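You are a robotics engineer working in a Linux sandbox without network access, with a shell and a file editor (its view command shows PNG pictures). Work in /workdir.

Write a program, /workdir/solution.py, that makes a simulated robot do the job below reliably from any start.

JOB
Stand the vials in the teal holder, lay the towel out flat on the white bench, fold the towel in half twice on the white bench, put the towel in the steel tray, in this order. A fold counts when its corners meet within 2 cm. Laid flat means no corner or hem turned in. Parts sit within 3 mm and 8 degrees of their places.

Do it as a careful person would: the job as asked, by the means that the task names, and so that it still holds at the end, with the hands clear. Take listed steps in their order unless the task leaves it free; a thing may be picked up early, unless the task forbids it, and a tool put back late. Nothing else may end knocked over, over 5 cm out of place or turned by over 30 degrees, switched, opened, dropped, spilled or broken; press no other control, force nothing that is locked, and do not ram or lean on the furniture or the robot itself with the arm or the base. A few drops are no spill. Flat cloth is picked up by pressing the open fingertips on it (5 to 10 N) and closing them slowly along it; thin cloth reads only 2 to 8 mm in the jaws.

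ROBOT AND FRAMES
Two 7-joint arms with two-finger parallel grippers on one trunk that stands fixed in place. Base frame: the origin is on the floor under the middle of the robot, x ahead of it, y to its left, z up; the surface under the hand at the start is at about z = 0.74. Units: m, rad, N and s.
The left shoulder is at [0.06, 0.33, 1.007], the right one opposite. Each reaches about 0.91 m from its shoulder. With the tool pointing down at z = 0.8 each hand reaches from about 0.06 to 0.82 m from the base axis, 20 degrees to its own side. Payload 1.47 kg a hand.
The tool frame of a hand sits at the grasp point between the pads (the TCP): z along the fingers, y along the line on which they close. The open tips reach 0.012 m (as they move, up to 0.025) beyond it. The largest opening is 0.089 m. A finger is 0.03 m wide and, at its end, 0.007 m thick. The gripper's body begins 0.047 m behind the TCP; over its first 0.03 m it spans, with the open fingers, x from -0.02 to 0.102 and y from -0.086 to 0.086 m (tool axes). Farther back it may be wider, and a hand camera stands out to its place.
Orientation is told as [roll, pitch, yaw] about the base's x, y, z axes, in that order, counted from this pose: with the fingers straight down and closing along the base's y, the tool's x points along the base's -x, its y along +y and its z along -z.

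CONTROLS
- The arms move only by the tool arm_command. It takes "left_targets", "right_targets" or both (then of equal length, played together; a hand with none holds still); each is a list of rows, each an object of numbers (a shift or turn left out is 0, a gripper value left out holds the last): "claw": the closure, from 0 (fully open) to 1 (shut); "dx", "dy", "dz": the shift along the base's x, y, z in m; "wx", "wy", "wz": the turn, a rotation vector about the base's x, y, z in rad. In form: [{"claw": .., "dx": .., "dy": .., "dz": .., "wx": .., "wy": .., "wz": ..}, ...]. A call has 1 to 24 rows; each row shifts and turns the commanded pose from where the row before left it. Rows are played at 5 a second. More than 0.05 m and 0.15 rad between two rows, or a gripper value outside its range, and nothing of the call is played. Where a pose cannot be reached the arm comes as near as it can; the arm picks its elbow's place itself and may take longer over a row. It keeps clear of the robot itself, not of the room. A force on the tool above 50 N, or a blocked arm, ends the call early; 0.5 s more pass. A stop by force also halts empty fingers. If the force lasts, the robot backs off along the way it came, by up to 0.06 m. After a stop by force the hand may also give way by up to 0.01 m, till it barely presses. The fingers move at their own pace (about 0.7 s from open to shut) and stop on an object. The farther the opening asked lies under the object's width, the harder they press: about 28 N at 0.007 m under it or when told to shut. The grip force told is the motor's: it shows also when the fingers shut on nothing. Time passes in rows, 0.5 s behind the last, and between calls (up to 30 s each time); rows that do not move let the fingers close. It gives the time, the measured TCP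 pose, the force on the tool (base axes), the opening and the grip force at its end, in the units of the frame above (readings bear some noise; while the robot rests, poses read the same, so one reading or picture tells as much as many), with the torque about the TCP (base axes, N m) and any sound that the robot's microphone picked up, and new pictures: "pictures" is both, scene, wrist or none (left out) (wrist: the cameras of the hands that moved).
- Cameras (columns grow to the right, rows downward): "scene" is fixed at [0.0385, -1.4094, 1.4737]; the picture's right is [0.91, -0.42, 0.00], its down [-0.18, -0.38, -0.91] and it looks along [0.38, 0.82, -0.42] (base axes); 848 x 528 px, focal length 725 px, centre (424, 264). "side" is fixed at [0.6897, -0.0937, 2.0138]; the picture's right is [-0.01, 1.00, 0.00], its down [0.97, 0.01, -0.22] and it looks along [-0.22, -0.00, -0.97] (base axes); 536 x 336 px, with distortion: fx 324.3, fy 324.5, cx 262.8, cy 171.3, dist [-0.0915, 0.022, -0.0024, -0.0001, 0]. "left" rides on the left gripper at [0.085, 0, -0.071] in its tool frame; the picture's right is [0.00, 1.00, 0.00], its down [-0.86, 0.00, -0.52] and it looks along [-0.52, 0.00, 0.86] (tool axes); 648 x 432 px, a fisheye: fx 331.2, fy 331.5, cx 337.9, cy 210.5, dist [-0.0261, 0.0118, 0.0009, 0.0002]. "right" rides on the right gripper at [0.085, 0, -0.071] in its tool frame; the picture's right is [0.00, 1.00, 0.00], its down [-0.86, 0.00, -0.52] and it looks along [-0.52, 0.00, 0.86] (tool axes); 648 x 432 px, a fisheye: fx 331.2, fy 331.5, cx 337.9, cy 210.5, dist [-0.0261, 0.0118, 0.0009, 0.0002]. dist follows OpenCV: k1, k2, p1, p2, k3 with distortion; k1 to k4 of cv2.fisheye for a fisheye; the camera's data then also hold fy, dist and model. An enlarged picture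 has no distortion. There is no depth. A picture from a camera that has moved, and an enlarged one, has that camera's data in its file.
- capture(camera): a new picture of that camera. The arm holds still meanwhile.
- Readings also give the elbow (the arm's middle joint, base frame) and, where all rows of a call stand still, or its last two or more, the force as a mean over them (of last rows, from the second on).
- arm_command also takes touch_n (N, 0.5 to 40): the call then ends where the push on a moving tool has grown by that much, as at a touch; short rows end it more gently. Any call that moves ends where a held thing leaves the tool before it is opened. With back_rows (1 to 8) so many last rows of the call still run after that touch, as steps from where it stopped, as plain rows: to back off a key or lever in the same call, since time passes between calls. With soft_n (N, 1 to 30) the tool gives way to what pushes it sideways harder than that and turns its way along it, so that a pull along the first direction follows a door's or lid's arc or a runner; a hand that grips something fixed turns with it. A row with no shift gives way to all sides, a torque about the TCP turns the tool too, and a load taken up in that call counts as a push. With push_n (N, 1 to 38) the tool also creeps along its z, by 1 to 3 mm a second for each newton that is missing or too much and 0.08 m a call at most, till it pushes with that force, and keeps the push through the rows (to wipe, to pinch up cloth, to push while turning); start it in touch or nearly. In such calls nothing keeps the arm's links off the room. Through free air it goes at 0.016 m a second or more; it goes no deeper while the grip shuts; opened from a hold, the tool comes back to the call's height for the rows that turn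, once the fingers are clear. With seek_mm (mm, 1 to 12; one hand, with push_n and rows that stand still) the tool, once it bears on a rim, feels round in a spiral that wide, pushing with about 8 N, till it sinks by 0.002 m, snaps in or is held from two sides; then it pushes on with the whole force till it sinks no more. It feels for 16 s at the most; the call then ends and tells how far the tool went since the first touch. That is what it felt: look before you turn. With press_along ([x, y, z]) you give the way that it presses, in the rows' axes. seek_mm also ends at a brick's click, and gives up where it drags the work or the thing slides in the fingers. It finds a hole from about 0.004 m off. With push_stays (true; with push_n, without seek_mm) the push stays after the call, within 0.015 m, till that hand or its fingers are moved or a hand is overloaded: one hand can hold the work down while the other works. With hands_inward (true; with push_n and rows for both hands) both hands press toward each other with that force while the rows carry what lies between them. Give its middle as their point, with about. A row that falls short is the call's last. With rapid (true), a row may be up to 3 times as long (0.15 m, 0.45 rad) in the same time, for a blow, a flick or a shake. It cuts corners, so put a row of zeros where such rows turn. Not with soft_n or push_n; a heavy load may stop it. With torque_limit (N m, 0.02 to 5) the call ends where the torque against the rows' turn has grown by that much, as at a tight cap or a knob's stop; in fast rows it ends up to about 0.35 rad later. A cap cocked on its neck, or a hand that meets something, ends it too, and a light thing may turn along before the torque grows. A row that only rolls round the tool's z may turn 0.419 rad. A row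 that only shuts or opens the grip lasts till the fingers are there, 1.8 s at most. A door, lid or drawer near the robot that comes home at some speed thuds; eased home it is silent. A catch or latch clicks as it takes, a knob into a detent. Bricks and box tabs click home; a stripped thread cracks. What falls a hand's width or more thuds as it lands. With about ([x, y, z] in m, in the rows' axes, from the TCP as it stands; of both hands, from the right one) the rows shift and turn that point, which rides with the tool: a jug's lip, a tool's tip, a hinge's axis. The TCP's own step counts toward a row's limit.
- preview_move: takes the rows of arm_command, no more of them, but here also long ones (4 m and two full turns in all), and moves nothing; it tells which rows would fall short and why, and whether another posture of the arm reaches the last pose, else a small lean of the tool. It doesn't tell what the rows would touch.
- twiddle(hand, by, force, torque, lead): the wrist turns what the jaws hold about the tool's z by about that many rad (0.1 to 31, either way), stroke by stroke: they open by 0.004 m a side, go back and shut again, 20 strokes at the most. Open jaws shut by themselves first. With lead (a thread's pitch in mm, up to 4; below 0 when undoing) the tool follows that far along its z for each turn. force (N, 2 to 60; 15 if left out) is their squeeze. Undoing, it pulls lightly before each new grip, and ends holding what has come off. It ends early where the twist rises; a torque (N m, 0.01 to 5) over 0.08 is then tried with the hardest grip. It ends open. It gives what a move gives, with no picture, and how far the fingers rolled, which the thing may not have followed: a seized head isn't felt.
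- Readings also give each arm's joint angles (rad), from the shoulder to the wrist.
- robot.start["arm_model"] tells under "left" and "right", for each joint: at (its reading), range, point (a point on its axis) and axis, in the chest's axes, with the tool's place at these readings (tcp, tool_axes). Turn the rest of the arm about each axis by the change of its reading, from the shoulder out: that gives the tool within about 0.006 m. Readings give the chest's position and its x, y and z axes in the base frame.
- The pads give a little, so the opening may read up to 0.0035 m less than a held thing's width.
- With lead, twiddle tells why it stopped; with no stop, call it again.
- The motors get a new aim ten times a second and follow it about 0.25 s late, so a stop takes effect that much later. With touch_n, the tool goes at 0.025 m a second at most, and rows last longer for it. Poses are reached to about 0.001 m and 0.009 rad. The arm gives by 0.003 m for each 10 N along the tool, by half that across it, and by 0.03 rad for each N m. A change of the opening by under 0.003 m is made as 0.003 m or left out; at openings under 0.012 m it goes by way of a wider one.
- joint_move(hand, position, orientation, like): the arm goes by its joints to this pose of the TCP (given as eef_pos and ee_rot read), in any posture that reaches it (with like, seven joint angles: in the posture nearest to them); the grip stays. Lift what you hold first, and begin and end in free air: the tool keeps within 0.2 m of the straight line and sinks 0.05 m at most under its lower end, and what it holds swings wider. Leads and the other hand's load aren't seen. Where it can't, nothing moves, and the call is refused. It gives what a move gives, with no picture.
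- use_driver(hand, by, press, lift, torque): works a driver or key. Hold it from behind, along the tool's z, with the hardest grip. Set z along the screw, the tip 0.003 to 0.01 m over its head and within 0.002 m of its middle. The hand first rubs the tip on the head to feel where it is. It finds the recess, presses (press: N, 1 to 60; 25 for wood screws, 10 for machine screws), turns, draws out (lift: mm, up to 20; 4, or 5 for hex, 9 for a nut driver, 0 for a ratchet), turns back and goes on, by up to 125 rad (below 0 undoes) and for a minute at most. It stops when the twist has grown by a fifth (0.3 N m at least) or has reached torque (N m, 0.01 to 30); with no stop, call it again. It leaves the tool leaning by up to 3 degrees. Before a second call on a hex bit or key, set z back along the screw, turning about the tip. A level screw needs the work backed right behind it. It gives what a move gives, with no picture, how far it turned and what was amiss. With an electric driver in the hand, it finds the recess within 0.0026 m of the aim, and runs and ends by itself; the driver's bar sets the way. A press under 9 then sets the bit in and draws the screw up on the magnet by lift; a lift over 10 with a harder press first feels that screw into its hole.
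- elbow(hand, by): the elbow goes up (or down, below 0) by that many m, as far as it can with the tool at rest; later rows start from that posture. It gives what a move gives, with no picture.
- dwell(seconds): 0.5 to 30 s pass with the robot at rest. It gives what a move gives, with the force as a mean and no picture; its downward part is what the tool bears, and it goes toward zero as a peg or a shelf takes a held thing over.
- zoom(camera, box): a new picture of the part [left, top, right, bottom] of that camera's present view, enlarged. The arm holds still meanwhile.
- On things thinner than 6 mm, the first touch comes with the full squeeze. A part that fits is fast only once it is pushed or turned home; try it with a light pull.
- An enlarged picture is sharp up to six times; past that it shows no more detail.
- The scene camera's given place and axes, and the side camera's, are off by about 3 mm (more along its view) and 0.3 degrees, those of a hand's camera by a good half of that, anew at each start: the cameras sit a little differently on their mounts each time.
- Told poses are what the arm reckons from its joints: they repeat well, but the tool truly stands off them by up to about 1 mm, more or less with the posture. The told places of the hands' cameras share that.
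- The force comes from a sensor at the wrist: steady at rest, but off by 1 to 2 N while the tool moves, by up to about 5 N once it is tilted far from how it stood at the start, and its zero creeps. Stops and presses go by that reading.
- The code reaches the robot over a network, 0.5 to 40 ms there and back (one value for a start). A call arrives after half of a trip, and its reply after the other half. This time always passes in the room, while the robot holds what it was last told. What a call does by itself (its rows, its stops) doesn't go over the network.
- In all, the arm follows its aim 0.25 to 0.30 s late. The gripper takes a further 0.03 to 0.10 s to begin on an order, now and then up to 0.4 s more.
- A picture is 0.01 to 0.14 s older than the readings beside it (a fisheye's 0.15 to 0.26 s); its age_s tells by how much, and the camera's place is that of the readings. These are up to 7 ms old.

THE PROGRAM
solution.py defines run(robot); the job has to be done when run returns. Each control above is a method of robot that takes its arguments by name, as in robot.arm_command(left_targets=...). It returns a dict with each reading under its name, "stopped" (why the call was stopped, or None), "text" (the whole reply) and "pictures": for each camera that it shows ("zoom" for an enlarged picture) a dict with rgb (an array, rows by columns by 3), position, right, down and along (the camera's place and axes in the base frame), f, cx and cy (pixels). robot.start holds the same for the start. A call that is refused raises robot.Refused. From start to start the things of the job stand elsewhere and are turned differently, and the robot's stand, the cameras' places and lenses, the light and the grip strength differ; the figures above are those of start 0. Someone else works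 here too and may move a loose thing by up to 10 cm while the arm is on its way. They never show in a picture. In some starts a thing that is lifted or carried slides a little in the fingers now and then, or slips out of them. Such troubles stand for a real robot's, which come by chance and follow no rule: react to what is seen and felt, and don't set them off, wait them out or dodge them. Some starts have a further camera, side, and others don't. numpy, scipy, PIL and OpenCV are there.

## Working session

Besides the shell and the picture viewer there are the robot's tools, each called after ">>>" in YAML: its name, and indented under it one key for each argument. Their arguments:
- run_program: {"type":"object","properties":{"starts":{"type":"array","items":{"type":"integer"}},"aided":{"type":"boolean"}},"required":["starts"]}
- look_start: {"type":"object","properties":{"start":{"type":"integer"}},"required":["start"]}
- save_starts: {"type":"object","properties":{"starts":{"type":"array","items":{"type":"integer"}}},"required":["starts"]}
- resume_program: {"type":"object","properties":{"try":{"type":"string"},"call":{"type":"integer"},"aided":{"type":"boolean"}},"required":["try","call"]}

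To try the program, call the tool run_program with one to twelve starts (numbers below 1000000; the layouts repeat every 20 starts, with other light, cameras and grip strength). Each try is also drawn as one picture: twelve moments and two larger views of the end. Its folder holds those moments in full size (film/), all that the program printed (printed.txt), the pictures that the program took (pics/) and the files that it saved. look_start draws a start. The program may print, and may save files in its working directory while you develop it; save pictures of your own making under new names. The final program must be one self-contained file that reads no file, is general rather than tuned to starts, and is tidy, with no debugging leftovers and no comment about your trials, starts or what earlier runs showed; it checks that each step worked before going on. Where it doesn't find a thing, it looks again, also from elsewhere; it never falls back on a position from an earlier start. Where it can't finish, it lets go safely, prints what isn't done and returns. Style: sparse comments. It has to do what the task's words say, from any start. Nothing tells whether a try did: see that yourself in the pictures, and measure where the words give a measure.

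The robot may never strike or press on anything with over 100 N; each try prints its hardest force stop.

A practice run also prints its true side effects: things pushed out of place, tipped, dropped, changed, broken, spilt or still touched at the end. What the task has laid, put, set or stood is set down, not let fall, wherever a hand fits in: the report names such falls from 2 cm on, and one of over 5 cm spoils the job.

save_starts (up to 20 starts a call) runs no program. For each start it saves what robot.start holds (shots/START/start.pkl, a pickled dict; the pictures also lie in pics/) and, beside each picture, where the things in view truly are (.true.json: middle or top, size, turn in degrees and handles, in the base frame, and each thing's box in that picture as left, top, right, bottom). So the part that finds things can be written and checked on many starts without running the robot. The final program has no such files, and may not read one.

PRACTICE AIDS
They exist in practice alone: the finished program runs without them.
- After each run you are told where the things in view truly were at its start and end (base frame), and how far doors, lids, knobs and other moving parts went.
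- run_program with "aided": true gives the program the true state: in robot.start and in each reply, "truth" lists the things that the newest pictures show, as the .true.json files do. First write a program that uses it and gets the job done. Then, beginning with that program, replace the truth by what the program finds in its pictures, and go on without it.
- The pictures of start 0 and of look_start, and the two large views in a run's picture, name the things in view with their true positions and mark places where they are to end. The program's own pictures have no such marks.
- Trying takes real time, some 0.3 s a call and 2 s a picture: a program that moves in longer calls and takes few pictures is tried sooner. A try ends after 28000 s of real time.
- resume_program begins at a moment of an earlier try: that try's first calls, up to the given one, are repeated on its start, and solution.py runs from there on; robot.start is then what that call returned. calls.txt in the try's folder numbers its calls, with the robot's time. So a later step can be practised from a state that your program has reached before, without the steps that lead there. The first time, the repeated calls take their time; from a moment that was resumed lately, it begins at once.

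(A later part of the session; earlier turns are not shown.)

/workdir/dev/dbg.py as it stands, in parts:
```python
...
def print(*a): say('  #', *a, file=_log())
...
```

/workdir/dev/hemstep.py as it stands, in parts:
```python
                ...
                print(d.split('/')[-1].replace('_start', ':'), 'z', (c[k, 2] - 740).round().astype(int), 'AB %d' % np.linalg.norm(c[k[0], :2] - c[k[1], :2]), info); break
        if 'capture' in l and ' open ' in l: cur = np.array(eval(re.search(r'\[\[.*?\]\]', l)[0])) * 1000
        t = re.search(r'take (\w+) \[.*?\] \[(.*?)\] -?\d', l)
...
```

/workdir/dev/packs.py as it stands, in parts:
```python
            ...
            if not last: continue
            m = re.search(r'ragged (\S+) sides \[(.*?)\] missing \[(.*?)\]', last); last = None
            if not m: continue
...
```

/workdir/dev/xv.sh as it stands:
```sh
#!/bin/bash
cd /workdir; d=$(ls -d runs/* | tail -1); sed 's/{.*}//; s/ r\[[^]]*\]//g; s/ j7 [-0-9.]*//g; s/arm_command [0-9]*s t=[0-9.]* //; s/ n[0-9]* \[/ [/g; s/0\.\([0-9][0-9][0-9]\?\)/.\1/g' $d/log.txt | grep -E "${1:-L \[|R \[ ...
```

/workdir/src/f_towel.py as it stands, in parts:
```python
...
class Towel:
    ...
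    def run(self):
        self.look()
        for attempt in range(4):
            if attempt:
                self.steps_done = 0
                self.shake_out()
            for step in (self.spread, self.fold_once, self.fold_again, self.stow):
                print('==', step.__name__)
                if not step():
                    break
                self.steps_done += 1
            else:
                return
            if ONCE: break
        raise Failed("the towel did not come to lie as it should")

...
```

>>> run_program:
  starts: [360,361,362,364,365,366,367,371,375,379,383,388]
  aided: true

```text
start 360: the program ran to its end; ended at 220 s after 122 calls; force stops 0; side effects: none; picture: runs/056_start360/film.png
truly, at the start (base frame, m): spore vial middle [0.261, 0.24, 0.774], turned -90.0 degrees; spore vial middle [0.261, 0.195, 0.774], turned -90.0 degrees; spore vial middle [0.261, 0.15, 0.774], turned -90.0 degrees; towel middle [0.473, 0.19, 0.761], its own corners [[0.473, 0.168, 0.741], [0.423, 0.067, 0.75], [0.546, 0.221, 0.741], [0.496, 0.336, 0.741]], 24% lying open; white bench top [0.543, -0.105, 0.74], turned -90.0 degrees; tray top [0.427, -0.415, 0.744], turned -90.0 degrees; measuring flask middle [0.809, 0.295, 0.845], turned -80.0 degrees; steel tray middle [0.409, -0.415, 0.76], turned -90.0 degrees
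truly, at the end (base frame, m): spore vial middle [0.261, 0.24, 0.774], turned -90.0 degrees; spore vial middle [0.261, 0.195, 0.774], turned -90.0 degrees; spore vial middle [0.261, 0.15, 0.774], turned -90.0 degrees; towel middle [0.417, -0.433, 0.754], its own corners [[0.539, -0.432, 0.746], [0.475, -0.323, 0.748], [0.481, -0.322, 0.745], [0.457, -0.448, 0.745]], 29% lying open; white bench top [0.543, -0.105, 0.74], turned -90.0 degrees; tray top [0.427, -0.415, 0.744], turned -90.0 degrees; steel tray middle [0.409, -0.415, 0.76], turned -90.0 degrees

start 361: the program ran to its end; ended at 273 s after 153 calls; force stops 0; side effects: none; picture: runs/056_start361/film.png
truly, at the start (base frame, m): spore vial middle [0.261, 0.34, 0.774], turned -90.0 degrees; spore vial middle [0.261, 0.295, 0.774], turned -90.0 degrees; spore vial middle [0.261, 0.25, 0.774], turned -90.0 degrees; towel middle [0.473, 0.29, 0.761], its own corners [[0.473, 0.268, 0.741], [0.423, 0.167, 0.75], [0.546, 0.321, 0.741], [0.496, 0.436, 0.741]], 24% lying open; white bench top [0.543, -0.005, 0.74], turned -90.0 degrees; tray top [0.427, -0.315, 0.744], turned -90.0 degrees; steel tray middle [0.409, -0.315, 0.76], turned -90.0 degrees
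truly, at the end (base frame, m): spore vial middle [0.261, 0.34, 0.774], turned -90.0 degrees; spore vial middle [0.261, 0.295, 0.774], turned -90.0 degrees; spore vial middle [0.261, 0.25, 0.774], turned -90.0 degrees; towel middle [0.406, -0.324, 0.748], its own corners [[0.493, -0.237, 0.754], [0.474, -0.255, 0.751], [0.492, -0.242, 0.745], [0.514, -0.242, 0.745]], 28% lying open; white bench top [0.543, -0.005, 0.74], turned -90.0 degrees; tray top [0.427, -0.315, 0.744], turned -90.0 degrees; steel tray middle [0.409, -0.315, 0.76], turned -90.0 degrees

start 362: the program ran to its end; ended at 221 s after 120 calls; force stops 0; side effects: none; picture: runs/056_start362/film.png
truly, at the start (base frame, m): spore vial middle [0.261, 0.34, 0.774], turned -90.0 degrees; spore vial middle [0.261, 0.295, 0.774], turned -90.0 degrees; spore vial middle [0.261, 0.25, 0.774], turned -90.0 degrees; towel middle [0.473, 0.29, 0.761], its own corners [[0.473, 0.268, 0.741], [0.423, 0.167, 0.75], [0.546, 0.321, 0.741], [0.496, 0.436, 0.741]], 24% lying open; white bench top [0.543, -0.005, 0.74], turned -90.0 degrees; tray top [0.427, -0.315, 0.744], turned -90.0 degrees; steel tray middle [0.409, -0.315, 0.76], turned -90.0 degrees; measuring flask middle [0.809, 0.395, 0.845], turned -80.0 degrees
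truly, at the end (base frame, m): spore vial middle [0.261, 0.34, 0.774], turned -90.0 degrees; spore vial middle [0.261, 0.295, 0.774], turned -90.0 degrees; spore vial middle [0.261, 0.25, 0.774], turned -90.0 degrees; towel middle [0.422, -0.316, 0.748], its own corners [[0.515, -0.237, 0.755], [0.511, -0.235, 0.761], [0.5, -0.231, 0.745], [0.51, -0.234, 0.745]], 26% lying open; white bench top [0.543, -0.005, 0.74], turned -90.0 degrees; tray top [0.427, -0.315, 0.744], turned -90.0 degrees; steel tray middle [0.409, -0.315, 0.76], turned -90.0 degrees

start 364: the program ran to its end; ended at 264 s after 153 calls; force stops 0; side effects: none; picture: runs/056_start364/film.png
truly, at the start (base frame, m): spore vial middle [0.361, 0.24, 0.774], turned -90.0 degrees; spore vial middle [0.361, 0.195, 0.774], turned -90.0 degrees; spore vial middle [0.361, 0.15, 0.774], turned -90.0 degrees; towel middle [0.573, 0.19, 0.761], its own corners [[0.573, 0.168, 0.741], [0.523, 0.067, 0.75], [0.646, 0.221, 0.741], [0.596, 0.336, 0.741]], 24% lying open; white bench top [0.643, -0.105, 0.74], turned -90.0 degrees; tray top [0.527, -0.415, 0.744], turned -90.0 degrees; steel tray middle [0.509, -0.415, 0.76], turned -90.0 degrees
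truly, at the end (base frame, m): spore vial middle [0.361, 0.24, 0.774], turned -90.0 degrees; spore vial middle [0.361, 0.195, 0.774], turned -90.0 degrees; spore vial middle [0.361, 0.15, 0.774], turned -90.0 degrees; towel middle [0.518, -0.412, 0.748], its own corners [[0.603, -0.326, 0.756], [0.601, -0.33, 0.765], [0.594, -0.322, 0.746], [0.598, -0.324, 0.749]], 26% lying open; white bench top [0.643, -0.105, 0.74], turned -90.0 degrees; tray top [0.527, -0.415, 0.744], turned -90.0 degrees; steel tray middle [0.509, -0.415, 0.76], turned -90.0 degrees

start 365: the program ran to its end; ended at 217 s after 122 calls; force stops 0; side effects: none; picture: runs/056_start365/film.png
truly, at the start (base frame, m): spore vial middle [0.261, 0.24, 0.774], turned -90.0 degrees; spore vial middle [0.261, 0.195, 0.774], turned -90.0 degrees; spore vial middle [0.261, 0.15, 0.774], turned -90.0 degrees; towel middle [0.473, 0.19, 0.761], its own corners [[0.473, 0.168, 0.741], [0.423, 0.067, 0.75], [0.546, 0.221, 0.741], [0.496, 0.336, 0.741]], 24% lying open; white bench top [0.543, -0.105, 0.74], turned -90.0 degrees; tray top [0.427, -0.415, 0.744], turned -90.0 degrees; steel tray middle [0.409, -0.415, 0.76], turned -90.0 degrees
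truly, at the end (base frame, m): spore vial middle [0.261, 0.24, 0.774], turned -90.0 degrees; spore vial middle [0.261, 0.195, 0.774], turned -90.0 degrees; spore vial middle [0.261, 0.15, 0.774], turned -90.0 degrees; towel middle [0.422, -0.445, 0.755], its own corners [[0.503, -0.437, 0.748], [0.489, -0.337, 0.747], [0.501, -0.336, 0.745], [0.424, -0.464, 0.745]], 28% lying open; white bench top [0.543, -0.105, 0.74], turned -90.0 degrees; tray top [0.427, -0.415, 0.744], turned -90.0 degrees; steel tray middle [0.409, -0.415, 0.76], turned -90.0 degrees

start 366: the program ran to its end; ended at 262 s after 145 calls; force stops 0; side effects: none; picture: runs/056_start366/film.png
truly, at the start (base frame, m): spore vial middle [0.311, 0.24, 0.774], turned -90.0 degrees; spore vial middle [0.311, 0.195, 0.774], turned -90.0 degrees; spore vial middle [0.311, 0.15, 0.774], turned -90.0 degrees; towel middle [0.523, 0.19, 0.761], its own corners [[0.523, 0.168, 0.741], [0.473, 0.067, 0.75], [0.596, 0.221, 0.741], [0.546, 0.336, 0.741]], 24% lying open; white bench top [0.593, -0.105, 0.74], turned -90.0 degrees; tray top [0.477, -0.415, 0.744], turned -90.0 degrees; steel tray middle [0.459, -0.415, 0.76], turned -90.0 degrees
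truly, at the end (base frame, m): spore vial middle [0.311, 0.24, 0.774], turned -90.0 degrees; spore vial middle [0.311, 0.195, 0.774], turned -90.0 degrees; spore vial middle [0.311, 0.15, 0.774], turned -90.0 degrees; towel middle [0.452, -0.422, 0.749], its own corners [[0.551, -0.344, 0.752], [0.515, -0.322, 0.755], [0.548, -0.369, 0.746], [0.544, -0.336, 0.745]], 27% lying open; white bench top [0.593, -0.105, 0.74], turned -90.0 degrees; tray top [0.476, -0.415, 0.744], turned -90.0 degrees; steel tray middle [0.458, -0.415, 0.76], turned -90.0 degrees

start 367: the program ran to its end; ended at 229 s after 131 calls; force stops 0; side effects: none; picture: runs/056_start367/film.png
truly, at the start (base frame, m): spore vial middle [0.261, 0.34, 0.774], turned -90.0 degrees; spore vial middle [0.261, 0.295, 0.774], turned -90.0 degrees; spore vial middle [0.261, 0.25, 0.774], turned -90.0 degrees; towel middle [0.473, 0.29, 0.761], its own corners [[0.473, 0.268, 0.741], [0.423, 0.167, 0.75], [0.546, 0.321, 0.741], [0.496, 0.436, 0.741]], 24% lying open; white bench top [0.543, -0.005, 0.74], turned -90.0 degrees; tray top [0.427, -0.315, 0.744], turned -90.0 degrees; steel tray middle [0.409, -0.315, 0.76], turned -90.0 degrees
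truly, at the end (base frame, m): spore vial middle [0.261, 0.34, 0.774], turned -90.0 degrees; spore vial middle [0.261, 0.295, 0.774], turned -90.0 degrees; spore vial middle [0.261, 0.25, 0.774], turned -90.0 degrees; towel middle [0.409, -0.314, 0.748], its own corners [[0.508, -0.245, 0.757], [0.474, -0.228, 0.768], [0.502, -0.237, 0.745], [0.507, -0.238, 0.747]], 27% lying open; white bench top [0.543, -0.005, 0.74], turned -90.0 degrees; tray top [0.426, -0.315, 0.744], turned -90.0 degrees; steel tray middle [0.408, -0.315, 0.76], turned -90.0 degrees

start 371: the program ran to its end; ended at 140 s after 97 calls; force stops 0; side effects: none; picture: runs/056_start371/film.png
truly, at the start (base frame, m): spore vial middle [0.411, 0.29, 0.774], turned -90.0 degrees; spore vial middle [0.411, 0.245, 0.774], turned -90.0 degrees; spore vial middle [0.411, 0.2, 0.774], turned -90.0 degrees; towel middle [0.623, 0.24, 0.761], its own corners [[0.623, 0.218, 0.741], [0.573, 0.117, 0.75], [0.696, 0.271, 0.741], [0.646, 0.386, 0.741]], 24% lying open; white bench top [0.693, -0.055, 0.74], turned -90.0 degrees; tray top [0.577, -0.365, 0.744], turned -90.0 degrees; steel tray middle [0.559, -0.365, 0.76], turned -90.0 degrees
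truly, at the end (base frame, m): spore vial middle [0.411, 0.29, 0.774], turned -90.0 degrees; spore vial middle [0.411, 0.245, 0.774], turned -90.0 degrees; spore vial middle [0.411, 0.2, 0.774], turned -90.0 degrees; towel middle [0.532, -0.033, 0.741], its own corners [[0.364, -0.208, 0.748], [0.703, -0.21, 0.742], [0.711, 0.142, 0.741], [0.36, 0.146, 0.741]], 97% lying open; white bench top [0.693, -0.055, 0.74], turned -90.0 degrees; tray top [0.577, -0.365, 0.744], turned -90.0 degrees; steel tray middle [0.559, -0.365, 0.76], turned -90.0 degrees

start 375: the program ran to its end; ended at 251 s after 144 calls; force stops 0; side effects: none; picture: runs/056_start375/film.png
truly, at the start (base frame, m): spore vial middle [0.411, 0.29, 0.774], turned -90.0 degrees; spore vial middle [0.411, 0.245, 0.774], turned -90.0 degrees; spore vial middle [0.411, 0.2, 0.774], turned -90.0 degrees; towel middle [0.623, 0.24, 0.761], its own corners [[0.623, 0.218, 0.741], [0.573, 0.117, 0.75], [0.696, 0.271, 0.741], [0.646, 0.386, 0.741]], 24% lying open; white bench top [0.693, -0.055, 0.74], turned -90.0 degrees; tray top [0.577, -0.365, 0.744], turned -90.0 degrees
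truly, at the end (base frame, m): spore vial middle [0.411, 0.29, 0.774], turned -90.0 degrees; spore vial middle [0.411, 0.245, 0.774], turned -90.0 degrees; spore vial middle [0.411, 0.2, 0.774], turned -90.0 degrees; towel middle [0.565, -0.059, 0.744], its own corners [[0.482, -0.147, 0.741], [0.684, -0.218, 0.741], [0.735, 0.115, 0.741], [0.388, 0.096, 0.757]], 81% lying open; white bench top [0.693, -0.055, 0.74], turned -90.0 degrees; tray top [0.577, -0.365, 0.744], turned -90.0 degrees; steel tray middle [0.559, -0.365, 0.76], turned -90.0 degrees

start 379: the program ran to its end; ended at 233 s after 128 calls; force stops 0; side effects: none; picture: runs/056_start379/film.png
truly, at the start (base frame, m): spore vial middle [0.311, 0.39, 0.774], turned -90.0 degrees; spore vial middle [0.311, 0.345, 0.774], turned -90.0 degrees; spore vial middle [0.311, 0.3, 0.774], turned -90.0 degrees; towel middle [0.523, 0.34, 0.761], its own corners [[0.523, 0.318, 0.741], [0.473, 0.217, 0.75], [0.596, 0.371, 0.741], [0.546, 0.486, 0.741]], 24% lying open; white bench top [0.593, 0.045, 0.74], turned -90.0 degrees; tray top [0.477, -0.265, 0.744], turned -90.0 degrees; steel tray middle [0.459, -0.265, 0.76], turned -90.0 degrees; funnel lid middle [0.324, 0.775, 0.752], turned -90.0 degrees; measuring flask middle [0.859, 0.445, 0.845], turned -80.0 degrees
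truly, at the end (base frame, m): spore vial middle [0.311, 0.39, 0.774], turned -90.0 degrees; spore vial middle [0.311, 0.345, 0.774], turned -90.0 degrees; spore vial middle [0.311, 0.3, 0.774], turned -90.0 degrees; towel middle [0.469, -0.267, 0.748], its own corners [[0.56, -0.202, 0.754], [0.539, -0.206, 0.772], [0.545, -0.194, 0.745], [0.557, -0.175, 0.747]], 27% lying open; white bench top [0.593, 0.045, 0.74], turned -90.0 degrees; tray top [0.477, -0.265, 0.744], turned -90.0 degrees; steel tray middle [0.459, -0.265, 0.76], turned -90.0 degrees

start 383: the program ran to its end; ended at 225 s after 129 calls; force stops 0; side effects: none; picture: runs/056_start383/film.png
truly, at the start (base frame, m): spore vial middle [0.261, 0.34, 0.774], turned -90.0 degrees; spore vial middle [0.261, 0.295, 0.774], turned -90.0 degrees; spore vial middle [0.261, 0.25, 0.774], turned -90.0 degrees; towel middle [0.473, 0.29, 0.761], its own corners [[0.473, 0.268, 0.741], [0.423, 0.167, 0.75], [0.546, 0.321, 0.741], [0.496, 0.436, 0.741]], 24% lying open; white bench top [0.543, -0.005, 0.74], turned -90.0 degrees; tray top [0.427, -0.315, 0.744], turned -90.0 degrees; steel tray middle [0.409, -0.315, 0.76], turned -90.0 degrees; measuring flask middle [0.809, 0.395, 0.845], turned -80.0 degrees
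truly, at the end (base frame, m): spore vial middle [0.261, 0.34, 0.774], turned -90.0 degrees; spore vial middle [0.261, 0.295, 0.774], turned -90.0 degrees; spore vial middle [0.261, 0.25, 0.774], turned -90.0 degrees; towel middle [0.412, -0.302, 0.749], its own corners [[0.513, -0.234, 0.748], [0.481, -0.206, 0.746], [0.482, -0.21, 0.745], [0.5, -0.222, 0.745]], 27% lying open; white bench top [0.543, -0.005, 0.74], turned -90.0 degrees; tray top [0.426, -0.315, 0.744], turned -90.0 degrees; steel tray middle [0.408, -0.315, 0.76], turned -90.0 degrees

start 388: the program ran to its end; ended at 252 s after 139 calls; force stops 0; side effects: none; picture: runs/056_start388/film.png
truly, at the start (base frame, m): spore vial middle [0.261, 0.24, 0.774], turned -90.0 degrees; spore vial middle [0.261, 0.195, 0.774], turned -90.0 degrees; spore vial middle [0.261, 0.15, 0.774], turned -90.0 degrees; towel middle [0.473, 0.19, 0.761], its own corners [[0.473, 0.168, 0.741], [0.423, 0.067, 0.75], [0.546, 0.221, 0.741], [0.496, 0.336, 0.741]], 24% lying open; white bench top [0.543, -0.105, 0.74], turned -90.0 degrees; tray top [0.427, -0.415, 0.744], turned -90.0 degrees; steel tray middle [0.409, -0.415, 0.76], turned -90.0 degrees
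truly, at the end (base frame, m): spore vial middle [0.261, 0.24, 0.774], turned -90.0 degrees; spore vial middle [0.261, 0.195, 0.774], turned -90.0 degrees; spore vial middle [0.261, 0.15, 0.774], turned -90.0 degrees; towel middle [0.42, -0.441, 0.757], its own corners [[0.465, -0.418, 0.745], [0.491, -0.326, 0.753], [0.501, -0.348, 0.746], [0.441, -0.487, 0.745]], 26% lying open; white bench top [0.543, -0.105, 0.74], turned -90.0 degrees; tray top [0.427, -0.415, 0.744], turned -90.0 degrees; steel tray middle [0.409, -0.415, 0.76], turned -90.0 degrees
```

```bash
cd /workdir && cat > dev/flips.py <<'E'
# flips.py dirs : fold 2 and stow in one line each (corner offsets: bottom pair, carried pair)
import sys, re, numpy as np
for d in sys.argv[1:]:
    try: L = [l.strip() for l in open(d + '/log.txt')]
    except OSError: continue
    out = [d.split('/')[-1].replace('_start', ':')]; stage = ''; last = None; order = np.arange(4); peek = ''
    for l in L:
        if '!!' in l and stage in ('fold_once', 'fold_again', 'stow') and 'as was asked' not in l[:0]: out.append('!%s %s' % (l.split()[0], l.split('!! ')[1][:28]))
        l = l[2:].strip()
        if l.startswith('VARIANT'): out.append('V' + l[8:])
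        elif l.startswith('=='): stage = l[3:]; out.append('|')
        elif l.startswith('NOTE'): out.append(l[5])
        elif l.startswith(('DONE', 'FAILED')): out.append(l[:14])
        elif l.startswith('widths') and stage in ('fold_again', 'stow'): out.append('w' + ','.join('%.1f' % (1000 * x) for x in eval(l[7:])))
        elif l.startswith(('cloth', 'strip [')): last = l
        elif l.startswith('peek'): peek = l.split()[1]
        elif l.startswith('TRUE'):
            c = np.array(eval(re.search(r'\[\[.*?\]\]', l)[0])) * 1000; dd = eval(l.split(' d ')[1])
            if peek == 'scooped': out.append('z%d,%d' % tuple(c[order][2:, 2] - 740))
            peek = ''
            if not last: continue
            m = re.search(r'ragged (\S+) sides \[(.*?)\] missing \[(.*?)\]', last); last = None
            if stage == 'fold_once': order = np.argsort(-c[:, 0]); out.append('D%d,%d' % tuple(dd[:2]))
            elif stage != 'spread' and m:
                s = np.array(m[2].split(), float) * 1000; c = c[order]
                out.append('s%d-%d r%d m%d D%d %s' % (s.min(), s.max(), 1000 * float(m[1]), 1000 * max(map(float, m[3].split())), dd[5], str((c - np.r_[c[:2, :2].mean(0), c[:, 2].min()]).round().astype(int).T.tolist()).replace(' ', '')))
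    print(*out)
E
python3 dev/flips.py runs/056*
```

```text
056:360 V1 s126-218 r29 m8 D279 [[25,-25,98,48],[50,-50,104,218],[0,9,0,0]] | d h | D3,3 | !79 stopped in row 4 (left hand) z25,22 w2.3,2.3 s177-182 r2 m5 D14 [[2,-2,6,-4],[1,-1,-6,1],[2,0,7,13]] | w10.1,3.6 s188-205 r36 m37 D128 [[-12,12,70,6],[-63,63,-47,62],[0,0,1,3]] FAILED the tow
056:361 V1 s132-224 r27 m10 D279 [[25,-25,98,48],[50,-50,104,218],[0,9,0,0]] | d h h | D17,32 | !97 stopped in row 5 (left hand) z17,2 w2.0,2.4 s180-192 r6 m13 D114 [[8,-8,4,-80],[2,-2,-4,-68],[0,0,11,3]] | w2.4,4.4 w4.4,4.4 s175-194 r6 m11 D42 [[11,-11,-10,-29],[0,0,5,-13],[0,0,9,6]] DONE
056:362 V0 s126-224 r29 m13 D279 [[25,-25,98,48],[50,-50,104,218],[0,9,0,0]] | d h | D2,2 | !76 stopped in row 3 (left hand) z24,21 w2.3,2.3 s167-185 r4 m14 D24 [[1,-1,19,11],[1,-1,-10,-7],[1,0,9,16]] | w3.9,4.4 s178-181 r2 m8 D20 [[5,-5,10,6],[-2,2,-4,-2],[0,0,10,16]] DONE
056:364 V0 s132-216 r29 m9 D279 [[25,-25,98,48],[50,-50,104,218],[0,9,0,0]] | d h h | D5,7 | !102 stopped in row 2 (left hand) z21,28 w2.5,2.5 s180-184 r2 m8 D23 [[2,-2,-6,8],[0,0,-6,-8],[3,0,22,9]] | w2.5,2.0 w6.0,4.7 s176-180 r2 m4 D22 [[2,-2,5,7],[-1,1,-7,-3],[3,0,19,10]] DONE
056:365 V1 s130-223 r29 m10 D279 [[25,-25,98,48],[50,-50,104,218],[0,9,0,0]] | d h | D2,4 | !80 stopped in row 2 (left hand) z22,27 w2.8,2.3 s179-185 r3 m12 D19 [[0,0,2,12],[2,-2,-7,-12],[1,0,11,6]] | w10.8,3.7 s175-220 r32 m25 D149 [[-38,38,26,40],[-64,64,63,-37],[0,0,2,3]] FAILED the tow
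056:366 V1 s125-215 r29 m8 D279 [[25,-25,98,48],[50,-50,104,218],[0,9,0,0]] | d h h | D15,33 | !98 stopped in row 2 (left hand) z15,27 w2.7,2.5 s166-194 r6 m19 D34 [[8,-8,-10,14],[-15,15,7,0],[0,0,14,7]] | w4.5,3.5 s170-204 r10 m14 D58 [[2,-2,-31,5],[-16,16,30,8],[1,0,10,7]] DONE
056:367 V2 s128-224 r29 m10 D279 [[25,-25,98,48],[50,-50,104,218],[0,9,0,0]] | d h | D4,19 | !78 stopped in row 4 (left hand) z18,21 w2.9,2.4 s176-184 r2 m5 D18 [[-1,1,1,8],[2,-2,-2,-2],[1,0,18,7]] | w2.4,4.1 w3.1,4.1 s175-197 r5 m7 D40 [[2,-2,-30,4],[0,0,10,-8],[2,0,23,12]] DONE
056:371 V1 s125-229 r30 m20 D279 [[25,-25,98,48],[50,-50,104,218],[0,9,0,0]] | d h | D339,351 D339,351 D339,351 D339,351 FAILED the tow
056:375 V2 s122-221 r29 m19 D279 [[25,-25,98,48],[50,-50,104,218],[0,9,0,0]] | d h h h h h FAILED the tow
056:379 V2 s128-230 r30 m16 D279 [[25,-25,98,48],[50,-50,104,218],[0,9,0,0]] | d h | D12,32 | !86 stopped in row 2 (left hand) z18,18 w3.2,2.3 s174-181 r4 m10 D25 [[4,-4,6,0],[6,-6,0,-2],[3,0,11,25]] | w6.5,6.5 s182-193 r10 m23 D44 [[6,-6,9,-12],[10,-10,-18,-22],[2,0,9,27]] DONE
056:383 V0 s134-221 r28 m11 D279 [[25,-25,98,48],[50,-50,104,218],[0,9,0,0]] | d h | D3,9 | !77 stopped in row 3 (left hand) z28,21 w2.6,2.6 s175-186 r3 m15 D23 [[0,0,18,8],[2,-2,-14,-8],[1,0,4,11]] | w2.6,3.8 w10.9,3.8 s180-205 r13 m20 D43 [[9,-9,22,-10],[-6,6,-18,10],[0,0,3,1]] FAILED the tow
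056:388 V1 s129-217 r29 m9 D279 [[25,-25,98,48],[50,-50,104,218],[0,9,0,0]] | d h h | D2,5 | !97 stopped in row 5 (left hand) z23,21 w2.4,2.4 s171-187 r2 m8 D18 [[2,-2,16,8],[0,0,2,4],[2,0,2,14]] | w10.0,4.4 s168-200 r9 m17 D169 [[-30,30,-6,20],[-70,70,0,92],[0,1,0,8]] DONE
```

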